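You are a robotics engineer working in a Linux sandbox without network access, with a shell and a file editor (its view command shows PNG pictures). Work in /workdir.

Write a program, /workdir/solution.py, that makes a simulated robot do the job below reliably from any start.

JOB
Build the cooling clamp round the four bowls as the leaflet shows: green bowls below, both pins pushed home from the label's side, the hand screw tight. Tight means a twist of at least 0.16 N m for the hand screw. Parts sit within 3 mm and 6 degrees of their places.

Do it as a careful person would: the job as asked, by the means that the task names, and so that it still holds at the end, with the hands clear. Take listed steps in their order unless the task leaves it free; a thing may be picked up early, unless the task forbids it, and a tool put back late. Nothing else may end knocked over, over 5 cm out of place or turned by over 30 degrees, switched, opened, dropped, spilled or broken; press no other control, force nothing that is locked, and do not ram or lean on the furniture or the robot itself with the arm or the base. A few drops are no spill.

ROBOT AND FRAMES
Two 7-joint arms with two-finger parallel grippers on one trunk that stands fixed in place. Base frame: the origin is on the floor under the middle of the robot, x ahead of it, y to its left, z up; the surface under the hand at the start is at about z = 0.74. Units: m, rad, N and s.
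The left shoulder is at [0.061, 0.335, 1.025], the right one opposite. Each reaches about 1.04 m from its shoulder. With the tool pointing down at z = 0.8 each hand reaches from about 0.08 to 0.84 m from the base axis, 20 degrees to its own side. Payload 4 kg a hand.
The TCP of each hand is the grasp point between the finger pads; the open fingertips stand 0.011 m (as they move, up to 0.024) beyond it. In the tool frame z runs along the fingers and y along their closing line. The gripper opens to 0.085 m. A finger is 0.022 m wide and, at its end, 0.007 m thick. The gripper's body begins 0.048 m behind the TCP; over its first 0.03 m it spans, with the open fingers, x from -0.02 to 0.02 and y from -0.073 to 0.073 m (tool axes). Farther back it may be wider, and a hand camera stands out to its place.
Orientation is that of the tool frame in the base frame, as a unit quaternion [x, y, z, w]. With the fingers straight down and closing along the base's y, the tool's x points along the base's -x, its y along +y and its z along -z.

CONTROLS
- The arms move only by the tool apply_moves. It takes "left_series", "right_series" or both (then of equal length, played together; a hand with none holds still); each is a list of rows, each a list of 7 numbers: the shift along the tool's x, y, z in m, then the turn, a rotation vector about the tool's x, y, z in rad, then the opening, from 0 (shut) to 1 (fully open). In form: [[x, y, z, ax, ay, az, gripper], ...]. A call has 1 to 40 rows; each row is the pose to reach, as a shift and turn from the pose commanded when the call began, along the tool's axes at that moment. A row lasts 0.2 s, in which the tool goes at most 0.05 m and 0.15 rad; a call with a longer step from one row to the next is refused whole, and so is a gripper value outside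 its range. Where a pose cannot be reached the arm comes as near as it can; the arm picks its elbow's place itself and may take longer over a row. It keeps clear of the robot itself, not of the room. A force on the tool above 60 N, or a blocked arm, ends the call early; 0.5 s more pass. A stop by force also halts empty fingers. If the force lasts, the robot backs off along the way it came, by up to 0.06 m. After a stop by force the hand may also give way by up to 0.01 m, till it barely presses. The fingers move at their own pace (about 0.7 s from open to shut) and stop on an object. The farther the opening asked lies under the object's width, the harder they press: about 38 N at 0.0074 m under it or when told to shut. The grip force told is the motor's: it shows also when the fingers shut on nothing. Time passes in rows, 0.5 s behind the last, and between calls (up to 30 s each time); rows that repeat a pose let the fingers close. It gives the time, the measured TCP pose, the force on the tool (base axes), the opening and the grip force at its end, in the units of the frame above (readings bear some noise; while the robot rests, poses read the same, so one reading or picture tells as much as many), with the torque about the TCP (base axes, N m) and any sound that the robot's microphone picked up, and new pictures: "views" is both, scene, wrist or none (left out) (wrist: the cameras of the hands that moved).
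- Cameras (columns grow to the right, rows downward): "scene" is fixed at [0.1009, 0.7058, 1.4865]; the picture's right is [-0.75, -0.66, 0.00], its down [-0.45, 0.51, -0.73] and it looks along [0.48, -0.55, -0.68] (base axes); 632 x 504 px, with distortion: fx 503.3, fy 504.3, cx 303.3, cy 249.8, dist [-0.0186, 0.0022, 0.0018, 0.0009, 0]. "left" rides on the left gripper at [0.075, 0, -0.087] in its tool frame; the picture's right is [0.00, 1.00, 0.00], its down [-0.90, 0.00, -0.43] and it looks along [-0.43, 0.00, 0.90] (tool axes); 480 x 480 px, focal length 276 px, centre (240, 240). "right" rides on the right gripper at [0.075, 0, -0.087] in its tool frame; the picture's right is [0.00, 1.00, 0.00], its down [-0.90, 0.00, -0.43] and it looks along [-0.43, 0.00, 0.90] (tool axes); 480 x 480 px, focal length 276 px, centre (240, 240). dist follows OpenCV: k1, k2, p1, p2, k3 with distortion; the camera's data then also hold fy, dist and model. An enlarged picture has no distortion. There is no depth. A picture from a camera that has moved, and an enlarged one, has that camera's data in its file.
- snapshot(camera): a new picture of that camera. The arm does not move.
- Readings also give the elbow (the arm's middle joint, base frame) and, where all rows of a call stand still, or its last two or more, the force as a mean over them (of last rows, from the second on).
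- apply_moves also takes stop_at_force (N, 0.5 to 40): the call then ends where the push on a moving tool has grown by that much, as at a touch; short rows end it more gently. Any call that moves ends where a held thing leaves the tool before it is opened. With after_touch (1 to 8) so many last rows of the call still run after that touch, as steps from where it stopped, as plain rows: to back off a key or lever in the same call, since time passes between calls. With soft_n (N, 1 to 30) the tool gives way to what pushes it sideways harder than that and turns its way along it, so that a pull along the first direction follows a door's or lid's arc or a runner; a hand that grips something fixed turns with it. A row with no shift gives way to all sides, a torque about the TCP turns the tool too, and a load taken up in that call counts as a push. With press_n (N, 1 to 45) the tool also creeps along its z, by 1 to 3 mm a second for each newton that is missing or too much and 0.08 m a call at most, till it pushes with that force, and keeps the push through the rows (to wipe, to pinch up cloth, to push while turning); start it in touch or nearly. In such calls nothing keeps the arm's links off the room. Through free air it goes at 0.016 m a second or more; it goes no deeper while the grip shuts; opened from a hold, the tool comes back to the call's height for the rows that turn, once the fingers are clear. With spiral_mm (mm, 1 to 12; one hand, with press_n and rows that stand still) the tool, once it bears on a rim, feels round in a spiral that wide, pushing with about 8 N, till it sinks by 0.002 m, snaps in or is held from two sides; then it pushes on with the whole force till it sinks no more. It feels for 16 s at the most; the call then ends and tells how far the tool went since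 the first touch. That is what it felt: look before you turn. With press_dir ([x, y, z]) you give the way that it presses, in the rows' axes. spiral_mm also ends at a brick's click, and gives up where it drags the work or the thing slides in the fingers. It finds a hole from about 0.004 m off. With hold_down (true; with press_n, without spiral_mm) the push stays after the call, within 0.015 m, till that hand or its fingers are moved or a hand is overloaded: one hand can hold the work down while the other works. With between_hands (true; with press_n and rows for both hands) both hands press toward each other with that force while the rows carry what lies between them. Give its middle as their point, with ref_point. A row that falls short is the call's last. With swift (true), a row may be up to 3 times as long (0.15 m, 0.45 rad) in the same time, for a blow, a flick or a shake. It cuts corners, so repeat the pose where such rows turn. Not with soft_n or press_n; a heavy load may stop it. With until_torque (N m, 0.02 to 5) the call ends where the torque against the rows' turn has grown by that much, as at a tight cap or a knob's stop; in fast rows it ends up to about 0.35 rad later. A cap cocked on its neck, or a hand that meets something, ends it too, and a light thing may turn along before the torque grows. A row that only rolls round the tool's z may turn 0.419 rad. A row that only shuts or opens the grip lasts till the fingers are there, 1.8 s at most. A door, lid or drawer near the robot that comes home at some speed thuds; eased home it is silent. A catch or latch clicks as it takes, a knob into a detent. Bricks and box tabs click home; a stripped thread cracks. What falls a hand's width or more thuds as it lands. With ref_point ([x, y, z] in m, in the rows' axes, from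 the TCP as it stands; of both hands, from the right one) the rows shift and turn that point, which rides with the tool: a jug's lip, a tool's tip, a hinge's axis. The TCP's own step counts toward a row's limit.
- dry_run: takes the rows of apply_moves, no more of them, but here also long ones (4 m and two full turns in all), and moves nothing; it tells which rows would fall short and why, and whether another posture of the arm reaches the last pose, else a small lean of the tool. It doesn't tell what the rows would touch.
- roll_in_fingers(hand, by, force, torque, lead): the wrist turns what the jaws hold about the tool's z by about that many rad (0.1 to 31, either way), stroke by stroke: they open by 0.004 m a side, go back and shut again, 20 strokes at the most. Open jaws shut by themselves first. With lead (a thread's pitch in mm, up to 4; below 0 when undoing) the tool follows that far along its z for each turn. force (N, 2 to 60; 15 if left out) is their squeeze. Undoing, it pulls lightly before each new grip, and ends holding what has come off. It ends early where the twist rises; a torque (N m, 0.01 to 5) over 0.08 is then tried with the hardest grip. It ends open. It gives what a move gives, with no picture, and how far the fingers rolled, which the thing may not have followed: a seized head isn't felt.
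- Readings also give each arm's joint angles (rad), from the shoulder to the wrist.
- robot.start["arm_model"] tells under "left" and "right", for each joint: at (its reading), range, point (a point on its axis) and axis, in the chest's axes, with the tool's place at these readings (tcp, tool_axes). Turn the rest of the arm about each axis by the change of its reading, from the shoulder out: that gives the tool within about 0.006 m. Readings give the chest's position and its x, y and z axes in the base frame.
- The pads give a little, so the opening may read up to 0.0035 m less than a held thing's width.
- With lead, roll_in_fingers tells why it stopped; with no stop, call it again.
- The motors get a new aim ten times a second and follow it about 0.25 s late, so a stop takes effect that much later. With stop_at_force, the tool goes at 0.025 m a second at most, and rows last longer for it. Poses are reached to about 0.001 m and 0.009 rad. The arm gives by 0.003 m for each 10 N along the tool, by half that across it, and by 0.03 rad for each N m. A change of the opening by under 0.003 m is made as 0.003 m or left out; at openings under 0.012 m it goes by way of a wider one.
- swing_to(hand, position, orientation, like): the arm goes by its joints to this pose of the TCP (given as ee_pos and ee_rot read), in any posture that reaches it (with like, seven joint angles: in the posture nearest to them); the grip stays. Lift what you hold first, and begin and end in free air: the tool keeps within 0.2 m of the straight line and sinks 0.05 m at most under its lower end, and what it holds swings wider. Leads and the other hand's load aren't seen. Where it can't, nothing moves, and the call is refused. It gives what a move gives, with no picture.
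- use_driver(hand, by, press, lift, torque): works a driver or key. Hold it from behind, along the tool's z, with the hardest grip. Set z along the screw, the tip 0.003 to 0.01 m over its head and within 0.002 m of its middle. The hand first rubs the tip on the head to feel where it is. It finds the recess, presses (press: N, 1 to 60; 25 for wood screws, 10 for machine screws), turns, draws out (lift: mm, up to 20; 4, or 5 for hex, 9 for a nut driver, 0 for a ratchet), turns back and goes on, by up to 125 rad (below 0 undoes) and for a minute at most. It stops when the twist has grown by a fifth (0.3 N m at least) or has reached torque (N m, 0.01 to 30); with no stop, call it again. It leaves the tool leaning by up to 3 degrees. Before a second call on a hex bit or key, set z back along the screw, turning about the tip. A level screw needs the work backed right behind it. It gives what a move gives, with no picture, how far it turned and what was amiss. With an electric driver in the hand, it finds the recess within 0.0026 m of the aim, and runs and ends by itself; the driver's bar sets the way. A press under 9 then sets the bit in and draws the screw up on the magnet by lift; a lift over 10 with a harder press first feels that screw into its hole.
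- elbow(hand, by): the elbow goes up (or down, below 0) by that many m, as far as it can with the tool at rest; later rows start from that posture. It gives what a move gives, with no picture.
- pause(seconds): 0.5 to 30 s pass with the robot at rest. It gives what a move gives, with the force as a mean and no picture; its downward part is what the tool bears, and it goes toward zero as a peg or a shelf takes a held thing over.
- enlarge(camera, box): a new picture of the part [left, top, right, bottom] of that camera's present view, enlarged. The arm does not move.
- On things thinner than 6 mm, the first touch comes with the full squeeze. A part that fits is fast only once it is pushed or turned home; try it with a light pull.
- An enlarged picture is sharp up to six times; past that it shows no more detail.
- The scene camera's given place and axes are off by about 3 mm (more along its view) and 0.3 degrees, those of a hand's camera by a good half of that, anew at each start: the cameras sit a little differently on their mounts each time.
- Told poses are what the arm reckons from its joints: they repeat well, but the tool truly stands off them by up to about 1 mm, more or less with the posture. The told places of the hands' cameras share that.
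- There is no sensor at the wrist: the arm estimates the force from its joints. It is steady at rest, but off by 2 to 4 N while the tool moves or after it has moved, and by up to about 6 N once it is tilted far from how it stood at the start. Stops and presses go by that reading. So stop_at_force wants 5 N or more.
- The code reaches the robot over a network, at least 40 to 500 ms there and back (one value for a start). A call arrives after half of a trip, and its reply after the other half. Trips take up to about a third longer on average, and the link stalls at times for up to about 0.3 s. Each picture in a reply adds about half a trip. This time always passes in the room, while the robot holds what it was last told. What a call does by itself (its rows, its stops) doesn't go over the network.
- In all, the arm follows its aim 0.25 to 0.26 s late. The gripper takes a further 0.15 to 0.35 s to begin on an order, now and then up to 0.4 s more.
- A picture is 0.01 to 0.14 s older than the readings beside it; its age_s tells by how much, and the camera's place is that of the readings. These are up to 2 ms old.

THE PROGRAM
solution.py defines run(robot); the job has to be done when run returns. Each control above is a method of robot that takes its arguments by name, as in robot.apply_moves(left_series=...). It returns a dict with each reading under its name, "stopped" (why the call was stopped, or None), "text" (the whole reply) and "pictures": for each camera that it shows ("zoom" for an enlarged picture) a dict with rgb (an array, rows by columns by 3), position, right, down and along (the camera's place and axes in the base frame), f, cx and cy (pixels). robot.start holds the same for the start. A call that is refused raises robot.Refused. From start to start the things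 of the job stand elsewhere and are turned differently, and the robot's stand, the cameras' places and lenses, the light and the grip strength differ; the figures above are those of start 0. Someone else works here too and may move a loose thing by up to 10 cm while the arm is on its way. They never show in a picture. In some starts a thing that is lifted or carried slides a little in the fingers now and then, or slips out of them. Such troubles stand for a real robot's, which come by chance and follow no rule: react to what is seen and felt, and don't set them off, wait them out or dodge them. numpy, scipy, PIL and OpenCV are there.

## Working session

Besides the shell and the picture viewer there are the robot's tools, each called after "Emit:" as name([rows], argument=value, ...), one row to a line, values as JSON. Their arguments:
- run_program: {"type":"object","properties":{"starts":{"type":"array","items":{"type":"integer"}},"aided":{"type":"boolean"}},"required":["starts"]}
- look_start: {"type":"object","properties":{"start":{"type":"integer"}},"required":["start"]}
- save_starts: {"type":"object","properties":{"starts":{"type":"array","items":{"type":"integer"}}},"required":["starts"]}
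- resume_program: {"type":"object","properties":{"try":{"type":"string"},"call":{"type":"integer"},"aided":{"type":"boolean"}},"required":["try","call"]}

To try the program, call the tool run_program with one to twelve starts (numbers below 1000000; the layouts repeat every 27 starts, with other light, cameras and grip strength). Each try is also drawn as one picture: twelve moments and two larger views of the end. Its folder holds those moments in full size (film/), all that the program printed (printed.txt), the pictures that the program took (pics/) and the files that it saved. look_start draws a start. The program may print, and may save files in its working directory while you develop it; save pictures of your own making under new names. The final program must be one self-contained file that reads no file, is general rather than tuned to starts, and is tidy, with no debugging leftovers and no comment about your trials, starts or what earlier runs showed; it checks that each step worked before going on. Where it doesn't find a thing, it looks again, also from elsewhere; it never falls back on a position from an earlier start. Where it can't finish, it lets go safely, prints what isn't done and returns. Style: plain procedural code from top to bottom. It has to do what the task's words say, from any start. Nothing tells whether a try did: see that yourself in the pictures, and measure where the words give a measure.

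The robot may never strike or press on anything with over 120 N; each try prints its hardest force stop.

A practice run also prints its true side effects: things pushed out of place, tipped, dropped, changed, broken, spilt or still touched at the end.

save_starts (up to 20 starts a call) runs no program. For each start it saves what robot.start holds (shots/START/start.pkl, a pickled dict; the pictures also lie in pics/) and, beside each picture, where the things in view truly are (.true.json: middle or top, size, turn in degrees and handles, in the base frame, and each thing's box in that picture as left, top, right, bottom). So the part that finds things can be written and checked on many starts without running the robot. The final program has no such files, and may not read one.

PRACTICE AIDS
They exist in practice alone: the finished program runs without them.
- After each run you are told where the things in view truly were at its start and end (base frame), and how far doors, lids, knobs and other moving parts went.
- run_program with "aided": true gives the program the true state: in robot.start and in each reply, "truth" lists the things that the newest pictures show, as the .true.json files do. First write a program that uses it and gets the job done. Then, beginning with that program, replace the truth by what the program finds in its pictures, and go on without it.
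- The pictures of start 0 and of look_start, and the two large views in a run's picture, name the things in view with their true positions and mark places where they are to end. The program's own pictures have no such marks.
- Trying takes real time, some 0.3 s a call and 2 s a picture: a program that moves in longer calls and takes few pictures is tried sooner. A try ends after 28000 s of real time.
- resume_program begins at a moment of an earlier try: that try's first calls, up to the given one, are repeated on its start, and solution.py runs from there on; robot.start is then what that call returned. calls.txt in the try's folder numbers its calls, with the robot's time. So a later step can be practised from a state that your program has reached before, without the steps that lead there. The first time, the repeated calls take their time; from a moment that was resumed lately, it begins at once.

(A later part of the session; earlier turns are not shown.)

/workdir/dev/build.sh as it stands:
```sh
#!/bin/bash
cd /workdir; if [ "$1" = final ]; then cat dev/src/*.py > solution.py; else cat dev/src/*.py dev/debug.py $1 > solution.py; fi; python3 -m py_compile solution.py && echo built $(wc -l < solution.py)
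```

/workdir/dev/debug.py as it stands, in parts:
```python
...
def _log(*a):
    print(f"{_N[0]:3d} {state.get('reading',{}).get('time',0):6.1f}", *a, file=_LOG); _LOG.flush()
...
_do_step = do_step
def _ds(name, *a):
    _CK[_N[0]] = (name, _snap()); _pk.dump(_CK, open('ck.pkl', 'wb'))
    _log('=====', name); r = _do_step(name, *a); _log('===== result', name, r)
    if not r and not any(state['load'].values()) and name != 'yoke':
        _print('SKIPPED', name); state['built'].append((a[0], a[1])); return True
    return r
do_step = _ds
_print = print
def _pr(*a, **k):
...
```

```bash
cd /workdir; head -c 28000 dev/src/f_steps.py
```

```text
# ---------------------------------------------------------------- picking parts up

# For each kind of part: the opening with which to come, and the least and most gap while it is held.
GAPS = {"rod": (0.026, 0.007, 0.013), "green bowl": (0.0255, 0.003, 0.016), "gold bowl": (0.0255, 0.003, 0.016),
        "former": (0.06, 0.031, 0.04), "yoke": (0.054, 0.028, 0.036), "pin": (0.027, 0.0095, 0.016),
        "screw": (0.06, 0.031, 0.043)}


def levelled(pose):
    """The pose without its turn about its own axis."""
    lean = np.cross(Z, pose[:3, 2])
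    return frame(pose[:3, 3], turn(lean / (np.linalg.norm(lean) + 1e-9), tilt(pose)))


def lengthwise(pose):
    """A frame on a lying part with x toward its tip and y level."""
    across = unit(np.cross(Z, -pose[:3, 2]))
    return frame(pose[:3, 3], np.array([-pose[:3, 2], across, np.cross(-pose[:3, 2], across)]).T)


def end_for_end(rod):
    return rod @ frame(0.075 * Z, turn(X, 180))


def pinch(tip, yaw, pitch, gap):
    """The tool's pose that has the middle of its fingertips at this point once they have closed to the gap."""
    return frame(tip, tool_axes(yaw, pitch)) @ frame(-fingertip(gap) * Z)


def holds_of(thing, hand):
    """The ways for a hand to take hold of a thing: (cost, tool pose)."""
    kind, pose, side = thing["kind"], thing["pose"], SIDE[hand]
    if kind == "rod" and abs(pose[2, 2]) > 0.8:
        top = carry(pose if pose[2, 2] > 0 else end_for_end(pose), 0.068 * Z)
        return [(abs(yaw) / 40, frame(top, tool_axes(yaw, 20))) for yaw in range(-90, 91, 15)]
    if kind == "rod":
        return [(cost + 40 * (pose[2, 3] - end[2, 3]).clip(0), lengthwise(end) @ pinch(tip, yaw, pitch, 0.01))
                for end in (pose @ frame(0.075 * Z), end_for_end(pose) @ frame(0.075 * Z))
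                for cost, tip, yaw, pitch in ((0, (0.0165, 0, 0.0041), 180, -50), (1, (0.018, 0, 0.0027), 180, -40),
                                              (2, (0.019, 0, 0.001), 0, 30), (2, (0.019, 0, 0.001), 180, -30))]
    if kind == "pin":
        return [(cost, lengthwise(pose) @ pinch((x, 0, z), yaw, pitch, 0.013))
                for cost, x, z, yaw, pitch in ((0, -0.0115, -0.0062, 0, 25), (1, -0.0125, -0.0042, 0, 8),
                                               (3, -0.0135, -0.0056, 180, 0))]
    if kind == "screw" and tilt(pose) > 35:
        return [(0, lengthwise(pose) @ pinch((0.013, 0, -0.005), yaw, pitch, 0.038)) for yaw, pitch in ((0, 58), (180, -58))]
    if kind == "screw":
        poses = [pose @ frame(0.007 * Z, tool_axes(yaw, 15)) @ frame(-0.002 * X) for yaw in range(0, 360, 60)]
        return [(abs(lean_and_yaw(hand, hold)[1]) / 60, hold) for hold in poses]
    if kind == "yoke":
        return [(abs(pitch + 25) / 10, pose @ pinch(-0.0075 * Z, yaw, pitch, 0.032))
                for yaw in (90, -90) for pitch in (-25, -35)]
    if kind == "former":
        return [(abs(yaw) / 60, levelled(pose) @ frame(-0.002 * Z, tool_axes(yaw, 12))) for yaw in range(-120, 121, 15)]
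    return [(abs(wrapped(angle - 180)) / 120, levelled(pose) @ frame(0.062 * heading(angle) + 0.0005 * Z,
                                                                      tool_axes(angle - 90 * side, 0, -48 * side))
             @ frame(-0.0015 * Z)) for angle in range(0, 360, 10)]


def plan_grasp(thing, hands):
    kind, pose = thing["kind"], thing["pose"]
    left_of_base = pose[1, 3] - state["base"][1, 3]
    nearer = "left" if left_of_base > (-0.06 if kind == "yoke" or "bowl" in kind else 0.06) else "right"
    options = [(cost + 3 * (hand != nearer), hand, hold) for hand in hands for cost, hold in holds_of(thing, hand)]
    ground = min(state["board"], np.vstack(solids_of(kind, pose))[:, 2].min())
    holders = [points for points in state["holders"] if flat(points.mean(0) - middle_of(kind, pose)) > 0.008]
    return best_option(options, GAPS[kind][0], obstacles(thing) + holders, ground, 0.04)


def gripping(hand, kind):
    return GAPS[kind][1] < finger_gap(hand) < GAPS[kind][2]


def check_load(hand):
    load = state["load"][hand]
    if load and not gripping(hand, load["kind"]):
        state["lost"][load["kind"]] = middle_of(load["kind"], held_pose(hand))
        state["load"][hand] = None
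        raise RuntimeError(f"the {load['kind']} has slipped out of the fingers")


def held_pose(hand):
    return tool_pose(hand) @ state["load"][hand]["pose"]


def fetch(thing, hands):
    """Looks at a thing from close by and takes hold of it. Gives the hand that holds it."""
    kind, planned_for = thing["kind"], thing["pose"]
    hand, grasp = plan_grasp(thing, hands)
    park(other(hand))
    state["opening"][hand] = GAPS[kind][0] / 0.085
    aside = 0.045 * np.sign(grasp[2, 1] + 0.2 * (grasp[:3, 1] @ (tool_pose(hand) - grasp)[:3, 3]))
    views = []
    for offset in ((-0.03, aside, -0.09), (-0.03, 0, -0.06)):
        travel(hand, with_room(hand, within_reach(hand, raised(grasp @ frame(offset), 0.015))))
        views.append(look_at(hand, thing, 0.015))
    if not (measure(views[1:], thing, 0.005, GOOD_FIT - 0.2) and measure(views, thing, 0.003, GOOD_FIT - 0.17)):
        raise RuntimeError(f"the {kind} is no longer where it was")
    grasp = thing["pose"] @ np.linalg.inv(planned_for) @ grasp

    glide(hand, grasp @ frame(-0.04 * Z), step=0.02)
    settle(hand, grasp @ frame(-0.032 * Z))
    glide(hand, grasp, step=0.004, stop_at_force=10)
    arrived = is_at(hand, grasp, 0.003, 3)
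    if arrived:
        set_gap(hand, 0)
    if not arrived or not gripping(hand, kind):
        set_gap(hand, GAPS[kind][0])
        glide(hand, grasp @ frame(-0.05 * Z), step=0.015)
        raise RuntimeError(f"the fingers did not get hold of the {kind}")

    in_hand = np.linalg.inv(tool_pose(hand)) @ thing["pose"]
    if kind == "rod" and np.linalg.norm(in_hand[:3, 3]) < np.linalg.norm(end_for_end(in_hand)[:3, 3]):
        in_hand = end_for_end(in_hand)
    if "bowl" not in kind:
        in_hand = centred_between_pads(kind, in_hand)
    forget(thing)
    state["load"][hand] = {"kind": kind, "pose": in_hand, "taken at": tool_pose(hand)}
    return hand


def centred_between_pads(kind, in_hand):
    """Closing fingers bring a part's axis into their middle plane."""
    axis = in_hand[:3, 1 if kind == "yoke" else 2]
    swing = np.cross(axis, unit(axis * [1, 0, 1]))
    return frame(in_hand[:3, 3] * [1, 0, 1], Rotation.from_rotvec(swing).as_matrix() @ in_hand[:3, :3])


def lift(hand):
    glide(hand, raised(tool_pose(hand), 0.04), step=0.008)
    check_load(hand)


def measure_load(hand):
    """Finds from a new view how the part sits in the fingers now."""
    check_load(hand)
    load, tool, supposed = state["load"][hand], tool_pose(hand), held_pose(hand)
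    kind = load["kind"]
    view = behind(look(hand, solids_of(kind, supposed), 0.015), solids_of("base", state["base"]))
    check_load(hand)
    x, y, z = tool[:3, :3].T
    lever = load["pose"][:3, 3] - (0, 0, 0.012)
    turns = {"screw": [15 * supposed[:3, 2]], "yoke": [0.5 * Z], "former": [x], "pin": [Z], "rod": [0.5 * x]}
    best = 0.0
    for handicap, shift, swing in ((0, 0.0012, 1), (0.06, 0.004, 4), (0.12, 0.01, 9), (0.2, 0.015, 20)):
        ways = freedoms([shift * x, shift * z, (0.002 if "bowl" in kind else 0.0005) * y], turns.get(kind, [3 * x, 3 * z]))
        ways = np.vstack([ways, np.radians(swing) * np.r_[tool[:3, :3] @ np.cross(Y, lever), y]])
        if best < 1 - handicap:
            pose, support = fit_part([view], kind, supposed, ways)
            if support - handicap > best:
                best, found = support - handicap, pose
    if best < 0.5:
        raise RuntimeError(f"it does not show how the {kind} sits in the fingers")
    load["pose"] = np.linalg.inv(tool) @ found


def look_past_load(hand):
    return behind(look(hand), solids_of(state["load"][hand]["kind"], held_pose(hand)))


def lower(hand, goal, force=9):
    """Goes down to the goal gently. Gives how far above it the tool stopped."""
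    glide(hand, goal, step=0.002, stop_at_force=force)
    check_load(hand)
    return tool_pose(hand)[2, 3] - goal[2, 3]


def let_go(hand, retreat):
    """Opens the fingers a little and draws the hand back."""
    state["load"][hand] = None
    set_gap(hand, finger_gap(hand) + 0.014)
    glide(hand, frame(retreat) @ tool_pose(hand), step=0.01)


def put_back(hand):
    """Sets the held part down where it was taken."""
    load = state["load"][hand]
    if not (load["kind"] == "pin" and in_post(held_pose(hand))):
        travel(hand, raised(load["taken at"], 0.045))
        lower(hand, load["taken at"], 6)
    state["lost"][load["kind"]] = middle_of(load["kind"], held_pose(hand))
    let_go(hand, -0.045 * tool_pose(hand)[:3, 2])


# ---------------------------------------------------------------- bringing parts to their places
# A place is the pose that a part is to have in the base's frame.

def tool_for(hand, pose):
    """The tool's pose that puts the held part at this pose."""
    return pose @ np.linalg.inv(state["load"][hand]["pose"])


def aim_for(hand, place):
    """The tool's pose that puts a round held part at a place, turned about its axis as it is now."""
    pose = state["base"] @ place
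    offset = pose[:3, :3].T @ held_pose(hand)[:3, :3]
    spin = np.degrees(np.arctan2(offset[1, 0] - offset[0, 1], offset[0, 0] + offset[1, 1]))
    return tool_for(hand, pose @ frame(0 * Z, turn(Z, spin)))


def hover(hand, place, height, yaw, spins=range(0, 360, 10), solids=None):
    """Brings the held part above its place, with the hand's yaw near the one asked, and finds the base from there."""
    for _ in range(3):
        poses = [tool_for(hand, state["base"] @ place @ frame(0 * Z, turn(Z, spin))) for spin in spins]
        options = [(min(abs(lean_and_yaw(hand, pose)[1] - yaw) / 25, 5), hand, pose) for pose in poses]
        pose = best_option(options, finger_gap(hand) + 0.014, solids or obstacles(), state["board"])[1]
        travel(hand, raised(pose, height))
        view = look_past_load(hand)
        if update_base(view):
            return measure_load(hand)
        if not find_base(view):
            search_base()
            park(other(hand))
    raise RuntimeError("the base does not show from above the place")


def feel_for_hole(hand, direction):
    rows = [[0.0] * 6 + [state["opening"][hand]]] * 5
    command("apply_moves", **{hand + "_series": rows}, press_n=14, spiral_mm=5,
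            press_dir=list(direction @ tool_pose(hand)[:3, :3]))
    check_load(hand)


def thread_on(hand, place, depth, aim):
    """Lowers the held part into its hole or over its tenons, which it first meets `depth` above its place."""
    for attempt in range(4):
        settle(hand, raised(aim(hand, place), depth + 0.007))
        measure_load(hand)
        goal = aim(hand, place)
        settle(hand, raised(goal, depth + 0.004))
        short = lower(hand, raised(goal, -0.002)) - 0.002
        if short > 0.6 * depth and attempt > 0:
            feel_for_hole(hand, -Z)
            short = tool_pose(hand)[2, 3] - goal[2, 3]
        if short < 0.004:
            return let_go(hand, 0.04 * Z)
        glide(hand, raised(tool_pose(hand), max(depth + 0.008 - short, 0.008)), step=0.005)
        check_load(hand)
        update_base(look_past_load(hand))
    raise RuntimeError("the part does not go down to its place")


def put_rod(hand, place):
    hover(hand, place, 0.036, 0)
    thread_on(hand, place, 0.024, aim_for)


def put_bowl(hand, place):
    """The finger under the rim cannot follow into a bowl below, so later bowls are let go a little higher."""
    above_rods = 0.112 - place[2, 3]
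    hover(hand, place, above_rods + 0.006, 100 * SIDE[hand], solids=solids_of("base", state["base"])[1:5] + built_solids(["rod"]))
    settle(hand, raised(aim_for(hand, place), above_rods - 0.023))
    measure_load(hand)
    goal = aim_for(hand, place)
    settle(hand, raised(goal, above_rods - 0.025))
    if lower(hand, raised(goal, 0.02 if built_solids(["green bowl"]) else 0.003), 7) > 0.012:
        lift(hand)
        raise RuntimeError("something is in the bowl's way")
    let_go(hand, 0.035 * unit((tool_pose(hand) - state["base"])[:3, 3] * [1, 1, 0]) + 0.02 * Z)
    glide(hand, raised(tool_pose(hand), 0.025))


def put_former(hand, place):
    """Sets the former into the bowls, and stirs round its play once, which draws the stack to the middle."""
    hover(hand, place, 0.05, 0)
    settle(hand, raised(aim_for(hand, place), 0.028))
    measure_load(hand)
    goal = aim_for(hand, place)
    settle(hand, raised(goal, 0.024))
    goal = raised(goal, lower(hand, raised(goal, -0.004)) - 0.004)
    ring = [frame(0.0027 * heading(angle) + 0.0015 * Z) @ goal for angle in range(180, 721, 20)]
    glide(hand, raised(goal, 0.0015), *ring)
    settle(hand, raised(goal, 0.002))
    lower(hand, raised(goal, -0.003), 7)
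    let_go(hand, 0.04 * Z)


def put_yoke(hand, place):
    hover(hand, frame(-0.045 * X) @ place, 0.045, 90 * SIDE[hand], spins=(0, 180))
    place = place @ frame(0 * Z, turn(Z, 180 * (held_pose(hand)[:3, 0] @ state["base"][:3, 0] < 0)))
    thread_on(hand, place, 0.034, lambda hand, place: tool_for(hand, state["base"] @ place))


def in_post(pin):
    """Whether a pin at this pose has its tip in one of the tenons."""
    tip = carry(np.linalg.inv(state["base"]) @ pin, -0.05 * Z)
    return tip[0] > -0.006 and np.hypot(abs(tip[1]) - 0.102, tip[2] - 0.1) < 0.006


def relax(hand):
    """Gives way until the hand hardly presses on anything."""
    for _ in range(4):
        if np.linalg.norm(force_on(hand)) > 6:
            glide(hand, frame(0.0004 * force_on(hand)) @ tool_pose(hand), step=0.003)


def hold_clamp(hand):
    """Takes the yoke by its middle and braces it down and toward the label. Gives the tool's pose before bracing."""
    hold = state["base"] @ pinch(0.0895 * Z, 90 * SIDE[hand], -30, 0.032)
    state["opening"][hand] = 0.052 / 0.085
    travel(hand, raised(hold, 0.03))
    settle(hand, raised(hold, 0.02))
    glide(hand, hold, step=0.004, stop_at_force=10)
    set_gap(hand, 0)
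    rest = tool_pose(hand)
    if gripping(hand, "yoke"):
        glide(hand, frame(-0.018 * Z - 0.003 * state["base"][:3, 0]) @ rest, step=0.003)
    return rest


def release_clamp(hand, rest):
    """Stops bracing, draws the clamp back to where it stood if it has crept, and lets go."""
    relax(hand)
    for _ in range(5):
        if not is_at(hand, rest, 0.0015, 0.9):
            glide(hand, rest, step=0.002)
    relax(hand)
    set_gap(hand, 0.052)
    glide(hand, raised(tool_pose(hand), 0.04), step=0.01)


def push_pin(hand, place):
    """Lines the held pin up and pushes it in until the camera shows its head at the yoke."""
    for attempt in range(7):
        if not in_post(held_pose(hand)):
            relax(hand)
            settle(hand, aim_for(hand, frame((-0.052, 0, 0.001)) @ place))
        measure_load(hand)
        update_base(look_past_load(hand))
        goal, ahead = aim_for(hand, place), state["base"][:3, 0]
        to_go = (goal - tool_pose(hand))[:3, 3] @ ahead
        if to_go < 0.0012 or force_on(hand) @ ahead < -40:
            break
        if in_post(held_pose(hand)):
            glide(hand, frame((to_go + 0.006) * ahead) @ tool_pose(hand), step=0.002, stop_at_force=20)
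        else:
            settle(hand, frame(-0.047 * ahead) @ goal)
            glide(hand, frame(0.016 * ahead) @ goal, step=0.003, stop_at_force=28)
            if attempt > 0 and not in_post(held_pose(hand)):
                feel_for_hole(hand, ahead)
        check_load(hand)
    relax(hand)
    if not in_post(held_pose(hand)):
        raise RuntimeError("the pin does not go into the tenon")
    let_go(hand, 0.04 * Z - 0.01 * ahead)


def put_pin(hand, place):
    if not in_post(held_pose(hand)):
        pin = held_pose(hand)
        spin = place[:3, :3].T @ lengthwise(pin)[:3, :3].T @ pin[:3, :3]
        hover(hand, frame(-0.058 * X) @ place @ frame(0 * Z, spin), 0.004, 0, spins=(0,))
    rest = hold_clamp(other(hand))
    try:
        if not gripping(other(hand), "yoke"):
            raise RuntimeError("the other hand did not get hold of the yoke")
        push_pin(hand, place)
    finally:
        release_clamp(other(hand), rest)
        park(other(hand))


def put_screw(hand, place):
    hover(hand, place, 0.025, 0)
    thread_on(hand, place, 0.013, aim_for)


# ---------------------------------------------------------------- checking the work

# How far a part may be seen off its place: sideways (m), in height (m) and in lean (degrees).
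# The former centres and levels the bowls later on.
TOLERANCE = {"rod": (0.0025, 0.004, 5), "green bowl": (0.007, 0.007, 9), "gold bowl": (0.007, 0.007, 9),
             "former": (0.002, 0.004, 4), "yoke": (0.003, 0.006, 3), "pin": (0.0022, 0.004, 5), "screw": (0.003, 0.005, 6)}


def in_place(thing, place):
    kind, pose = thing["kind"], np.linalg.inv(state["base"]) @ thing["pose"]
    miss = middle_of(kind, pose) - middle_of(kind, place)
    sideways, height, lean = TOLERANCE[kind]
    leans = tilt(np.linalg.inv(place) @ pose)
    return flat(miss) < sideways and abs(miss[2]) < height and (min(leans, 180 - leans) if kind == "rod" else leans) < lean


def inspect(hand, kind, place):
    """Looks at a part that has just been put at its place, and gives it as it is found there."""
    thing = {"kind": kind, "outline": LOOKS[kind][0], "pose": state["base"] @ place}
    state["things"].append(thing)
    try:
        go_to_see(hand, thing, 0.22 if kind == "yoke" else 0.18, (30,) if kind == "rod" else (0,))
        view = behind(look(hand), solids_of(kind, thing["pose"]))
        if not update_base(view) and not find_base(view):
            search_base()
    finally:
        forget(thing)
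    thing["pose"] = state["base"] @ place
    view = look_at(hand, thing, 0.025 if kind == "former" else 0.012)
    if not measure([view], thing, 0.004, GOOD_FIT - 0.1):
        state["lost"][kind] = thing["pose"][:3, 3]
        raise RuntimeError(f"the {kind} does not show at its place")
    state["things"].append(thing)
    return thing, view


def stack_centred(view):
    """Whether the view shows the rim of the top bowl round the base's middle."""
    place = [place for kind, place in state["built"] if "bowl" in kind][-1]
    ways = freedoms(0.003 * np.eye(3), [2 * X, 2 * Y])
    rim, support = fit_part([behind(view, built_solids(["rod"]))], "gold bowl", state["base"] @ place, ways)
    return support > GOOD_FIT and flat((rim - state["base"])[:3, 3]) < 0.002


# ---------------------------------------------------------------- the steps of the leaflet

def build_in(kind, place, put):
    """Fetches a part and puts it in, again and again until a look shows it in its place."""
    hands = HANDS if kind != "pin" else ["left" if place[1, 3] > 0 else "right"]
    hand = thing = None
    for attempt in range(10):
        state["whim"] = 0.4 * attempt
        try:
            if hand and state["load"][hand] and attempt % 2 == 0:
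                put_back(hand)
            if not (hand and state["load"][hand]):
                thing = thing or search(kind, place)
                if in_place(thing, place) and kind != "former":
                    break
                hand = fetch(thing, hands)
                if not (kind == "pin" and in_post(held_pose(hand))):
                    lift(hand)
            put(hand, place)
            thing, view = inspect(hand, kind, place)
            if in_place(thing, place) and (kind != "former" or stack_centred(view)):
                break
            print(f"The {kind} is not quite in its place.")
        except RuntimeError as trouble:
            print(f"Trying again: {trouble}.")
            thing = None
    else:
        return False
    forget(thing)
    state["built"].append((kind, place))
    return True


def tighten_screw():
    """Turns the knob until the twist is well over what counts as tight, and checks that the screw has gone down."""
    knob = state["base"] @ frame(0.132 * Z)
    hand, grasp = best_option([(0, hand, knob @ frame(0 * Z, tool_axes(90 * SIDE[hand]))) for hand in HANDS],
                              0.06, [], state["board"], 0.03)
    park(other(hand))
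    state["opening"][hand] = 0.06 / 0.085
    travel(hand, raised(grasp, 0.04))
    update_base(look(hand))
    grasp[:2, 3] = state["base"][:2, 3]
    settle(hand, raised(grasp, 0.02))
    settle(hand, grasp)
    for _ in range(8):
        stopped = command("roll_in_fingers", hand=hand, by=20, force=25, lead=1.5, torque=0.28)["stopped"]
        if stopped:
            break
    set_gap(hand, 0.062)
    glide(hand, raised(tool_pose(hand), 0.05), step=0.01)
    place = frame(0.116 * Z)
    state["built"] = [part for part in state["built"] if part[0] != "screw"]
    return "torque asked for" in (stopped or "") and in_place(inspect(hand, "screw", place)[0], place)


STEPS = ([(f"rod {i + 1}", "rod", frame(SOCKETS[i]), put_rod) for i in range(4)]
         + [(f"bowl {i + 1}", "green bowl" if i < 2 else "gold bowl", frame((0.0328 + 0.0042 * i) * Z), put_bowl)
            for i in range(4)]
         + [("former", "former", frame(0.074 * Z), put_former), ("yoke", "yoke", frame(0.096 * Z), put_yoke)]
         + [(f"pin {i + 1}", "pin", frame(POSTS[i] + (-0.016, 0, 0.1), turn(Y, -90)), put_pin) for i in range(2)]
         + [("hand screw", "screw", frame(0.125 * Z), put_screw)])


def start_up(robot):
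    start = robot.start
    chest = frame(start["chest position"], np.transpose(start["chest axes"]))
    state.update(robot=robot, reading=dict(start), camera={}, base=None, things=[], built=[], holders=[], lost={},
                 load=dict.fromkeys(HANDS), opening=dict.fromkeys(HANDS, 1.0), board=0.752, whim=0.0,
                 area=((0.3, 0.86), (-0.6, 0.75)), dice=np.random.default_rng(0),
                 posture={hand: start[hand + "_joint angles"] for hand in HANDS},
                 shoulder={hand: carry(chest, start["arm_model"][hand]["point"][1]) for hand in HANDS})
    for hand in HANDS:
        calibrate_camera(hand, start["pictures"][hand])
    if not any(find_base(hand_view(hand, start["pictures"][hand])) for hand in HANDS):
        search_base()
    for number, (hand, pose) in enumerate(lookouts()):
        if number < 3 or number < 8 and any(map(missing, COUNT)):
            go_to_lookout(hand, pose)
            take_stock(hand, COUNT)
    for thing in state["things"]:
        if thing["kind"] in HOLDERS:
            foot = middle_of(thing["kind"], thing["pose"]) * [1, 1, 0] + state["board"] * Z
            state["holders"].append(HOLDERS[thing["kind"]] + foot)


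def do_step(name, kind, place, put):
    return build_in(kind, place, put)


def run(robot):
    start_up(robot)
    for name, kind, place, put in STEPS:
        if not do_step(name, kind, place, put):
            print("not done:", name)
            break
    else:
        print("tight:", tighten_screw())
    for hand in HANDS:
        park(hand)
```

```bash
cd /workdir; python3 - <<'E'
s=open('dev/debug.py').read()
s=s.replace("""    _log('=====', name); r = _do_step(name, *a); _log('===== result', name, r)
""","""    _log('=====', name)
    try: r = _do_step(name, *a)
    except Exception:
        r = False; _log(_tb.format_exc()); _print(_tb.format_exc()[-400:])
    _log('===== result', name, r)
""")
open('dev/debug.py','w').write(s)
E
dev/build.sh; nproc; free -g; df -h /workdir | tail -1; ls runs | tail -3
```

```text
built 1550
2
               total        used        free      shared  buff/cache   available
Mem:               3           0           3           0           0           3
Swap:              0           0           0
/dev/vda        252G  2.2G   79G   3% /
019_start2
019_start3
019_start4
```

Emit:
run_program(starts=[3,5,6,7,8,9,10,11,12,13,14,17], aided=true)

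```text
start 3: the program ran to its end; ended at 1260 s after 701 calls; force stops 1, the hardest at 60 N; side effects: clamp pin1 is still touched; picture: runs/020_start3/film.png
truly, at the start (base frame, m): guide rod middle [0.735, 0.005, 0.789], turned -90.0 degrees; guide rod middle [0.735, -0.05, 0.789], turned -90.0 degrees; guide rod middle [0.735, -0.105, 0.789], turned -90.0 degrees; guide rod middle [0.735, -0.16, 0.789], turned -90.0 degrees; green foil bowl middle [0.783, 0.595, 0.769], turned -38.0 degrees; green foil bowl middle [0.538, 0.397, 0.769], turned -90.0 degrees; gold foil bowl middle [0.702, 0.397, 0.769], turned -90.0 degrees; gold foil bowl middle [0.538, 0.559, 0.769], turned -90.0 degrees; wooden former middle [0.625, -0.07, 0.78], turned -90.0 degrees; yoke bar middle [0.71, 0.18, 0.759], turned -90.0 degrees; locking pin middle [0.519, -0.005, 0.767], turned -90.0 degrees; locking pin middle [0.519, -0.07, 0.767], turned -90.0 degrees; hand screw middle [0.505, -0.15, 0.777], turned 90.0 degrees; clamp base middle [0.545, 0.18, 0.815], turned -90.0 degrees; clamp parts board middle [0.62, 0.18, 0.759], turned -90.0 degrees
truly, at the end (base frame, m): guide rod middle [0.637, 0.164, 0.799], turned -47.0 degrees; guide rod middle [0.599, 0.26, 0.799], turned -27.0 degrees; guide rod middle [0.503, 0.222, 0.799], turned -66.0 degrees; guide rod middle [0.542, 0.126, 0.799], turned -72.0 degrees; green foil bowl middle [0.575, 0.195, 0.783], turned -8.0 degrees; green foil bowl middle [0.574, 0.194, 0.779], turned -9.0 degrees; gold foil bowl middle [0.575, 0.195, 0.787], turned -38.0 degrees; gold foil bowl middle [0.575, 0.195, 0.791], turned -35.0 degrees; wooden former middle [0.576, 0.195, 0.806], turned -68.0 degrees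; yoke bar middle [0.57, 0.193, 0.851], turned -68.0 degrees; locking pin middle [0.609, 0.099, 0.862], turned -68.0 degrees; locking pin middle [0.499, -0.168, 1.017], turned -136.0 degrees; hand screw middle [0.506, -0.15, 0.777], turned 90.0 degrees
Trying again: the yoke has slipped out of the fingers.
Trying again: it does not show how the pin sits in the fingers.
Trying again: it does not show how the pin sits in the fingers.
Trying again: the pin is no longer where it was.
Trying again: it does not show how the pin sits in the fingers.
Trying again: it does not show how the pin sits in the fingers.
Trying again: it does not show how the pin sits in the fingers.
Trying again: it does not show how the pin sits in the fingers.
Trying again: it does not show how the pin sits in the fingers.
Trying again: the fingers did not get hold of the pin.
Trying again: no hand gets there.
not done: pin 1

start 5: the program ran to its end; ended at 2013 s after 979 calls; force stops 0; side effects: none; picture: runs/020_start5/film.png
truly, at the start (base frame, m): guide rod middle [0.735, -0.095, 0.789], turned -90.0 degrees; guide rod middle [0.735, -0.15, 0.789], turned -90.0 degrees; guide rod middle [0.735, -0.205, 0.789], turned -90.0 degrees; guide rod middle [0.735, -0.26, 0.789], turned -90.0 degrees; green foil bowl middle [0.735, 0.455, 0.769], turned 4.0 degrees; green foil bowl middle [0.493, 0.313, 0.769], turned 0.0 degrees; gold foil bowl middle [0.702, 0.297, 0.769], turned -90.0 degrees; gold foil bowl middle [0.541, 0.498, 0.769], turned -50.0 degrees; wooden former middle [0.625, -0.17, 0.78], turned -90.0 degrees; yoke bar middle [0.71, 0.08, 0.759], turned -90.0 degrees; locking pin middle [0.519, -0.105, 0.767], turned -90.0 degrees; locking pin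 middle [0.519, -0.17, 0.767], turned -90.0 degrees; hand screw middle [0.505, -0.25, 0.777], turned 90.0 degrees; clamp base middle [0.545, 0.08, 0.815], turned -90.0 degrees; clamp parts board middle [0.62, 0.08, 0.759], turned -90.0 degrees
truly, at the end (base frame, m): guide rod middle [0.597, 0.137, 0.799], turned -97.0 degrees; guide rod middle [0.494, 0.129, 0.799], turned -146.0 degrees; guide rod middle [0.502, 0.026, 0.799], turned -85.0 degrees; green foil bowl middle [0.551, 0.083, 0.783], turned -7.0 degrees; gold foil bowl middle [0.552, 0.082, 0.793], turned -1.0 degrees; wooden former middle [0.55, 0.082, 0.808], turned -84.0 degrees; yoke bar middle [0.55, 0.081, 0.851], turned -85.0 degrees; locking pin middle [0.516, -0.004, 0.767], turned 52.0 degrees; hand screw middle [0.55, 0.081, 0.857], turned 122.0 degrees; relay middle [0.555, 0.825, 0.762], turned -90.0 degrees; heat knob middle [0.655, 0.83, 0.75], turned -90.0 degrees; blue wiping cloth middle [0.814, 0.771, 0.76], its own corners [[0.838, 0.81, 0.742], [0.912, 0.739, 0.743], [0.721, 0.728, 0.741], [0.749, 0.91, 0.741]], 27% lying open; timer middle [0.455, 0.855, 0.768], turned -90.0 degrees; relay middle [0.555, 0.895, 0.762], turned -90.0 degrees
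The former is not quite in its place.
Trying again: the pin has slipped out of the fingers.
Trying again: it does not show how the pin sits in the fingers.
Trying again: no loose pin can be found.
Trying again: no loose pin can be found.
Trying again: no loose pin can be found.
Trying again: no loose pin can be found.
Trying again: no loose pin can be found.
Trying again: no loose pin can be found.
Trying again: no loose pin can be found.
Trying again: no loose pin can be found.
SKIPPED pin 1
Trying again: no loose pin can be found.
Trying again: no hand gets there.
Trying again: no hand gets there.
Trying again: no hand gets there.
Trying again: no hand gets there.
Trying again: no hand gets there.
Trying again: no hand gets there.
Trying again: no hand gets there.
Trying again: no hand gets there.
Trying again: no hand gets there.
SKIPPED pin 2
tight: True

start 6: the program ran to its end; ended at 1567 s after 831 calls; force stops 0; side effects: none; picture: runs/020_start6/film.png
truly, at the start (base frame, m): guide rod middle [0.735, -0.095, 0.789], turned -90.0 degrees; guide rod middle [0.735, -0.15, 0.789], turned -90.0 degrees; guide rod middle [0.735, -0.205, 0.789], turned -90.0 degrees; guide rod middle [0.735, -0.26, 0.789], turned -90.0 degrees; green foil bowl middle [0.748, 0.467, 0.769], turned 151.0 degrees; green foil bowl middle [0.538, 0.297, 0.769], turned -90.0 degrees; gold foil bowl middle [0.702, 0.297, 0.769], turned -90.0 degrees; gold foil bowl middle [0.456, 0.462, 0.769], turned 75.0 degrees; wooden former middle [0.625, -0.17, 0.78], turned -90.0 degrees; yoke bar middle [0.71, 0.08, 0.759], turned -90.0 degrees; locking pin middle [0.519, -0.105, 0.767], turned -90.0 degrees; locking pin middle [0.519, -0.17, 0.767], turned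 -90.0 degrees; hand screw middle [0.505, -0.25, 0.777], turned 90.0 degrees; clamp base middle [0.545, 0.08, 0.815], turned -90.0 degrees; clamp parts board middle [0.62, 0.08, 0.759], turned -90.0 degrees; cooling clamp leaflet middle [0.895, 0.078, 0.873], turned -91.0 degrees
truly, at the end (base frame, m): guide rod middle [0.615, 0.036, 0.799], turned -73.0 degrees; guide rod middle [0.601, 0.138, 0.799], turned -93.0 degrees; guide rod middle [0.499, 0.124, 0.799], turned -84.0 degrees; guide rod middle [0.513, 0.022, 0.799], turned -87.0 degrees; green foil bowl middle [0.557, 0.082, 0.783], turned 166.0 degrees; green foil bowl middle [0.557, 0.082, 0.779], turned -103.0 degrees; gold foil bowl middle [0.557, 0.082, 0.787], turned -44.0 degrees; gold foil bowl middle [0.557, 0.082, 0.791], turned 134.0 degrees; wooden former middle [0.558, 0.083, 0.806], turned -78.0 degrees; yoke bar middle [0.557, 0.08, 0.851], turned -82.0 degrees; locking pin middle [0.571, -0.021, 0.862], turned -82.0 degrees; locking pin middle [0.529, -0.003, 0.767], turned -40.0 degrees; hand screw middle [0.557, 0.08, 0.857], turned 124.0 degrees
Trying again: it does not show how the pin sits in the fingers.
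Trying again: it does not show how the pin sits in the fingers.
Trying again: it does not show how the pin sits in the fingers.
Trying again: it does not show how the pin sits in the fingers.
Trying again: no loose pin can be found.
Trying again: no loose pin can be found.
Trying again: no loose pin can be found.
Trying again: no loose pin can be found.
Trying again: no loose pin can be found.
Trying again: no loose pin can be found.
SKIPPED pin 1
Trying again: no hand gets there.
Trying again: no hand gets there.
Trying again: no hand gets there.
Trying again: no hand gets there.
Trying again: no hand gets there.
Trying again: no hand gets there.
Trying again: no hand gets there.
Trying again: no hand gets there.
Trying again: no hand gets there.
Trying again: no hand gets there.
SKIPPED pin 2
tight: True

start 7: the program ran to its end; ended at 1380 s after 708 calls; force stops 0; side effects: clamp pin1 is still touched; picture: runs/020_start7/film.png
truly, at the start (base frame, m): guide rod middle [0.735, -0.095, 0.789], turned -90.0 degrees; guide rod middle [0.735, -0.15, 0.789], turned -90.0 degrees; guide rod middle [0.735, -0.205, 0.789], turned -90.0 degrees; guide rod middle [0.735, -0.26, 0.789], turned -90.0 degrees; green foil bowl middle [0.748, 0.527, 0.769], turned -12.0 degrees; green foil bowl middle [0.538, 0.297, 0.769], turned -90.0 degrees; gold foil bowl middle [0.702, 0.297, 0.769], turned -90.0 degrees; gold foil bowl middle [0.509, 0.497, 0.769], turned -127.0 degrees; wooden former middle [0.625, -0.17, 0.78], turned -90.0 degrees; yoke bar middle [0.71, 0.08, 0.759], turned -90.0 degrees; locking pin middle [0.519, -0.105, 0.767], turned -90.0 degrees; locking pin middle [0.519, -0.17, 0.767], turned -90.0 degrees; hand screw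 middle [0.505, -0.25, 0.777], turned 90.0 degrees; clamp base middle [0.545, 0.08, 0.815], turned -90.0 degrees; clamp parts board middle [0.62, 0.08, 0.759], turned -90.0 degrees
truly, at the end (base frame, m): guide rod middle [0.649, 0.066, 0.799], turned -63.0 degrees; guide rod middle [0.611, 0.162, 0.799], turned -78.0 degrees; guide rod middle [0.516, 0.124, 0.799], turned -128.0 degrees; guide rod middle [0.553, 0.029, 0.799], turned -72.0 degrees; green foil bowl middle [0.58, 0.094, 0.783], turned 20.0 degrees; green foil bowl middle [0.58, 0.094, 0.779], turned -12.0 degrees; gold foil bowl middle [0.58, 0.094, 0.787], turned -37.0 degrees; gold foil bowl middle [0.58, 0.095, 0.791], turned -68.0 degrees; wooden former middle [0.582, 0.096, 0.806], turned -68.0 degrees; yoke bar middle [0.582, 0.095, 0.851], turned -69.0 degrees; locking pin middle [0.618, 0.0, 0.862], turned -69.0 degrees; locking pin middle [0.499, -0.268, 1.013], turned -135.0 degrees; hand screw middle [0.506, -0.25, 0.777], turned 90.0 degrees
Trying again: the part does not go down to its place.
Trying again: the part does not go down to its place.
Trying again: it does not show how the pin sits in the fingers.
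Trying again: it does not show how the pin sits in the fingers.
Trying again: it does not show how the pin sits in the fingers.
Trying again: it does not show how the pin sits in the fingers.
Trying again: no hand gets there.
Trying again: no hand gets there.
Trying again: the fingers did not get hold of the pin.
Trying again: the fingers did not get hold of the pin.
Trying again: the fingers did not get hold of the pin.
Trying again: no hand gets there.
not done: pin 1

start 8: the program ran to its end; ended at 2366 s after 1087 calls; force stops 0; side effects: none; picture: runs/020_start8/film.png
truly, at the start (base frame, m): guide rod middle [0.735, 0.005, 0.789], turned -90.0 degrees; guide rod middle [0.735, -0.05, 0.789], turned -90.0 degrees; guide rod middle [0.735, -0.105, 0.789], turned -90.0 degrees; guide rod middle [0.735, -0.16, 0.789], turned -90.0 degrees; green foil bowl middle [0.748, 0.569, 0.769], turned -25.0 degrees; green foil bowl middle [0.446, 0.404, 0.767], turned -92.0 degrees; gold foil bowl middle [0.702, 0.397, 0.769], turned -90.0 degrees; gold foil bowl middle [0.522, 0.586, 0.769], turned -58.0 degrees; wooden former middle [0.625, -0.07, 0.78], turned -90.0 degrees; yoke bar middle [0.716, 0.146, 0.759], turned -78.0 degrees; locking pin middle [0.519, -0.005, 0.767], turned -90.0 degrees; locking pin middle [0.519, -0.07, 0.767], turned -90.0 degrees; hand screw middle [0.505, -0.15, 0.777], turned 90.0 degrees; clamp base middle [0.545, 0.18, 0.815], turned -90.0 degrees; clamp parts board middle [0.62, 0.18, 0.759], turned -90.0 degrees; cooling clamp leaflet middle [0.89, 0.18, 0.873], turned -90.0 degrees
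truly, at the end (base frame, m): guide rod middle [0.615, 0.141, 0.799], turned -71.0 degrees; guide rod middle [0.599, 0.243, 0.799], turned -41.0 degrees; guide rod middle [0.498, 0.227, 0.799], turned -81.0 degrees; guide rod middle [0.513, 0.125, 0.799], turned -82.0 degrees; green foil bowl middle [0.554, 0.182, 0.783], turned -18.0 degrees; green foil bowl middle [0.554, 0.182, 0.779], turned 167.0 degrees; gold foil bowl middle [0.554, 0.182, 0.787], turned -48.0 degrees; gold foil bowl middle [0.554, 0.182, 0.791], turned -15.0 degrees; wooden former middle [0.556, 0.184, 0.806], turned -78.0 degrees; yoke bar middle [0.556, 0.184, 0.851], turned -81.0 degrees; locking pin middle [0.571, 0.083, 0.862], turned -83.0 degrees; locking pin middle [0.536, 0.064, 0.796], turned -40.0 degrees; hand screw middle [0.556, 0.184, 0.866], turned 126.0 degrees; clamp base middle [0.556, 0.184, 0.815], turned -81.0 degrees; clamp parts board middle [0.62, 0.18, 0.759], turned -90.0 degrees; cooling clamp leaflet middle [0.89, 0.18, 0.873], turned -90.0 degrees
Trying again: it does not show how the pin sits in the fingers.
Trying again: it does not show how the pin sits in the fingers.
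Trying again: it does not show how the pin sits in the fingers.
Trying again: it does not show how the pin sits in the fingers.
Trying again: it does not show how the pin sits in the fingers.
Trying again: it does not show how the pin sits in the fingers.
Trying again: no loose pin can be found.
Trying again: no loose pin can be found.
Trying again: no loose pin can be found.
Trying again: no loose pin can be found.
SKIPPED pin 1
Trying again: no loose pin can be found.
Trying again: no loose pin can be found.
Trying again: no loose pin can be found.
Trying again: no loose pin can be found.
Trying again: no loose pin can be found.
Trying again: no loose pin can be found.
Trying again: no loose pin can be found.
Trying again: no loose pin can be found.
Trying again: no loose pin can be found.
Trying again: no loose pin can be found.
SKIPPED pin 2
 in run
    print("tight:", tighten_screw())
                    ~~~~~~~~~~~~~^^
  File "solution.py", line 1408, in tighten_screw
    hand, grasp = best_option([(0, hand, knob @ frame(0 * Z, tool_axes(90 * SIDE[hand]))) for hand in HANDS],
                  ~~~~~~~~~~~^^^^^^^^^^^^^^^^^^^^^^^^^^^^^^^^^^^^^^^^^^^^^^^^^^^^^^^^^^^^^^^^^^^^^^^^^^^^^^^^
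                              0.06, [], state["board"], 0.03)
                              ^^^^^^^^^^^^^^^^^^^^^^^^^^^^^^^
  File "solution.py", line 688, in best_option
    raise RuntimeError("no hand gets there")
RuntimeError: no hand gets there

start 9: the program ran to its end; ended at 2188 s after 1034 calls; force stops 0; side effects: none; picture: runs/020_start9/film.png
truly, at the start (base frame, m): guide rod middle [0.735, -0.095, 0.789], turned -90.0 degrees; guide rod middle [0.735, -0.15, 0.789], turned -90.0 degrees; guide rod middle [0.735, -0.205, 0.789], turned -90.0 degrees; guide rod middle [0.735, -0.26, 0.789], turned -90.0 degrees; green foil bowl middle [0.731, 0.506, 0.769], turned 168.0 degrees; green foil bowl middle [0.538, 0.297, 0.769], turned -90.0 degrees; gold foil bowl middle [0.702, 0.297, 0.769], turned -90.0 degrees; gold foil bowl middle [0.46, 0.484, 0.769], turned 17.0 degrees; wooden former middle [0.625, -0.17, 0.78], turned -90.0 degrees; yoke bar middle [0.71, 0.08, 0.759], turned -90.0 degrees; locking pin middle [0.519, -0.105, 0.767], turned -90.0 degrees; locking pin middle [0.519, -0.17, 0.767], turned -90.0 degrees; hand screw middle [0.505, -0.25, 0.777], turned 90.0 degrees; clamp base middle [0.545, 0.08, 0.815], turned -90.0 degrees; clamp parts board middle [0.62, 0.08, 0.759], turned -90.0 degrees
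truly, at the end (base frame, m): guide rod middle [0.62, 0.046, 0.799], turned -63.0 degrees; guide rod middle [0.589, 0.144, 0.799], turned -82.0 degrees; guide rod middle [0.491, 0.114, 0.799], turned -73.0 degrees; guide rod middle [0.521, 0.015, 0.799], turned -72.0 degrees; green foil bowl middle [0.554, 0.079, 0.783], turned -165.0 degrees; green foil bowl middle [0.554, 0.078, 0.779], turned -105.0 degrees; gold foil bowl middle [0.554, 0.079, 0.787], turned -40.0 degrees; gold foil bowl middle [0.554, 0.079, 0.791], turned 80.0 degrees; wooden former middle [0.556, 0.08, 0.806], turned -79.0 degrees; yoke bar middle [0.555, 0.08, 0.851], turned -73.0 degrees; locking pin middle [0.585, -0.018, 0.862], turned -73.0 degrees; locking pin middle [0.529, -0.032, 0.767], turned -77.0 degrees; hand screw middle [0.555, 0.08, 0.857], turned 121.0 degrees
Trying again: it does not show how the pin sits in the fingers.
Trying again: it does not show how the pin sits in the fingers.
Trying again: it does not show how the pin sits in the fingers.
Trying again: it does not show how the pin sits in the fingers.
Trying again: no hand gets there.
Trying again: no hand gets there.
Trying again: no loose pin can be found.
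Trying again: no loose pin can be found.
Trying again: no loose pin can be found.
Trying again: no loose pin can be found.
Trying again: no loose pin can be found.
Trying again: no loose pin can be found.
Trying again: no loose pin can be found.
Trying again: no loose pin can be found.
Trying again: no loose pin can be found.
Trying again: no loose pin can be found.
SKIPPED pin 2
Trying again: the screw does not show at its place.
tight: True

start 10: the program ran to its end; ended at 1789 s after 1026 calls; force stops 0; side effects: clamp base was pushed out of place; clamp screw is still touched; picture: runs/020_start10/film.png
truly, at the start (base frame, m): guide rod middle [0.735, -0.095, 0.789], turned -90.0 degrees; guide rod middle [0.735, -0.15, 0.789], turned -90.0 degrees; guide rod middle [0.735, -0.205, 0.789], turned -90.0 degrees; guide rod middle [0.735, -0.26, 0.789], turned -90.0 degrees; green foil bowl middle [0.703, 0.507, 0.769], turned 91.0 degrees; green foil bowl middle [0.538, 0.297, 0.769], turned -90.0 degrees; gold foil bowl middle [0.702, 0.297, 0.769], turned -90.0 degrees; gold foil bowl middle [0.49, 0.537, 0.768], turned -157.0 degrees; wooden former middle [0.625, -0.17, 0.78], turned -90.0 degrees; yoke bar middle [0.71, 0.08, 0.759], turned -90.0 degrees; locking pin middle [0.519, -0.105, 0.767], turned -90.0 degrees; locking pin middle [0.519, -0.17, 0.767], turned -90.0 degrees; hand screw middle [0.505, -0.25, 0.777], turned 90.0 degrees; clamp base middle [0.545, 0.08, 0.815], turned -90.0 degrees; clamp parts board middle [0.62, 0.08, 0.759], turned -90.0 degrees
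truly, at the end (base frame, m): guide rod middle [0.613, 0.056, 0.799], turned -27.0 degrees; guide rod middle [0.531, 0.118, 0.799], turned -7.0 degrees; guide rod middle [0.468, 0.036, 0.799], turned -38.0 degrees; guide rod middle [0.551, -0.026, 0.799], turned -40.0 degrees; green foil bowl middle [0.543, 0.045, 0.783], turned 153.0 degrees; gold foil bowl middle [0.703, 0.297, 0.769], turned -90.0 degrees; gold foil bowl middle [0.543, 0.045, 0.788], turned -75.0 degrees; wooden former middle [0.543, 0.045, 0.803], turned -38.0 degrees; yoke bar middle [0.541, 0.045, 0.851], turned -37.0 degrees; locking pin middle [0.623, -0.015, 0.862], turned -37.0 degrees; locking pin middle [0.539, -0.065, 0.763], turned -145.0 degrees; hand screw middle [0.511, -0.327, 1.006], turned 16.0 degrees; relay middle [0.555, 0.825, 0.762], turned -90.0 degrees; heat knob middle [0.655, 0.83, 0.75], turned -90.0 degrees; blue wiping cloth middle [0.814, 0.771, 0.76], its own corners [[0.838, 0.81, 0.742], [0.912, 0.739, 0.743], [0.721, 0.728, 0.741], [0.749, 0.91, 0.741]], 27% lying open
Trying again: no hand gets there.
Trying again: no hand gets there.
Trying again: no hand gets there.
Trying again: no hand gets there.
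Trying again: no hand gets there.
Trying again: no hand gets there.
Trying again: no hand gets there.
Trying again: no hand gets there.
Trying again: no hand gets there.
Trying again: no hand gets there.
SKIPPED bowl 3
Trying again: the robot refused a move (it found no way there; nothing moved).
Trying again: it does not show how the pin sits in the fingers.
Trying again: it does not show how the pin sits in the fingers.
Trying again: it does not show how the pin sits in the fingers.
Trying again: it does not show how the pin sits in the fingers.
Trying again: the pin has slipped out of the fingers.
Trying again: it does not show how the pin sits in the fingers.
Trying again: no hand gets there.
Trying again: no hand gets there.
Trying again: no hand gets there.
Trying again: no hand gets there.
SKIPPED pin 1
Trying again: no hand gets there.
Trying again: no hand gets there.
Trying again: no hand gets there.
Trying again: no hand gets there.
Trying again: no hand gets there.
Trying again: no hand gets there.
Trying again: no hand gets there.
Trying again: no hand gets there.
Trying again: no hand gets there.
Trying again: no hand gets there.
SKIPPED pin 2
Trying again: the base cannot be found.
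Trying again: the base cannot be found.
Trying again: the base cannot be found.
Trying again: the base cannot be found.
Trying again: the base cannot be found.
Trying again: the base cannot be found.
Trying again: the base cannot be found.
Trying again: the base cannot be found.
Trying again: the base cannot be found.
Trying again: the base cannot be found.
not done: hand screw

start 11: the program ran to its end; ended at 1240 s after 661 calls; force stops 0; side effects: none; picture: runs/020_start11/film.png
truly, at the start (base frame, m): guide rod middle [0.735, -0.095, 0.789], turned -90.0 degrees; guide rod middle [0.735, -0.15, 0.789], turned -90.0 degrees; guide rod middle [0.735, -0.205, 0.789], turned -90.0 degrees; guide rod middle [0.735, -0.26, 0.789], turned -90.0 degrees; green foil bowl middle [0.759, 0.473, 0.769], turned -134.0 degrees; green foil bowl middle [0.538, 0.297, 0.769], turned -90.0 degrees; gold foil bowl middle [0.702, 0.297, 0.769], turned -90.0 degrees; gold foil bowl middle [0.538, 0.514, 0.769], turned 127.0 degrees; wooden former middle [0.625, -0.17, 0.78], turned -90.0 degrees; yoke bar middle [0.71, 0.08, 0.759], turned -90.0 degrees; locking pin middle [0.519, -0.105, 0.767], turned -90.0 degrees; locking pin middle [0.519, -0.17, 0.767], turned -90.0 degrees; hand screw middle [0.505, -0.25, 0.777], turned 90.0 degrees; clamp base middle [0.545, 0.08, 0.815], turned -90.0 degrees; clamp parts board middle [0.62, 0.08, 0.759], turned -90.0 degrees
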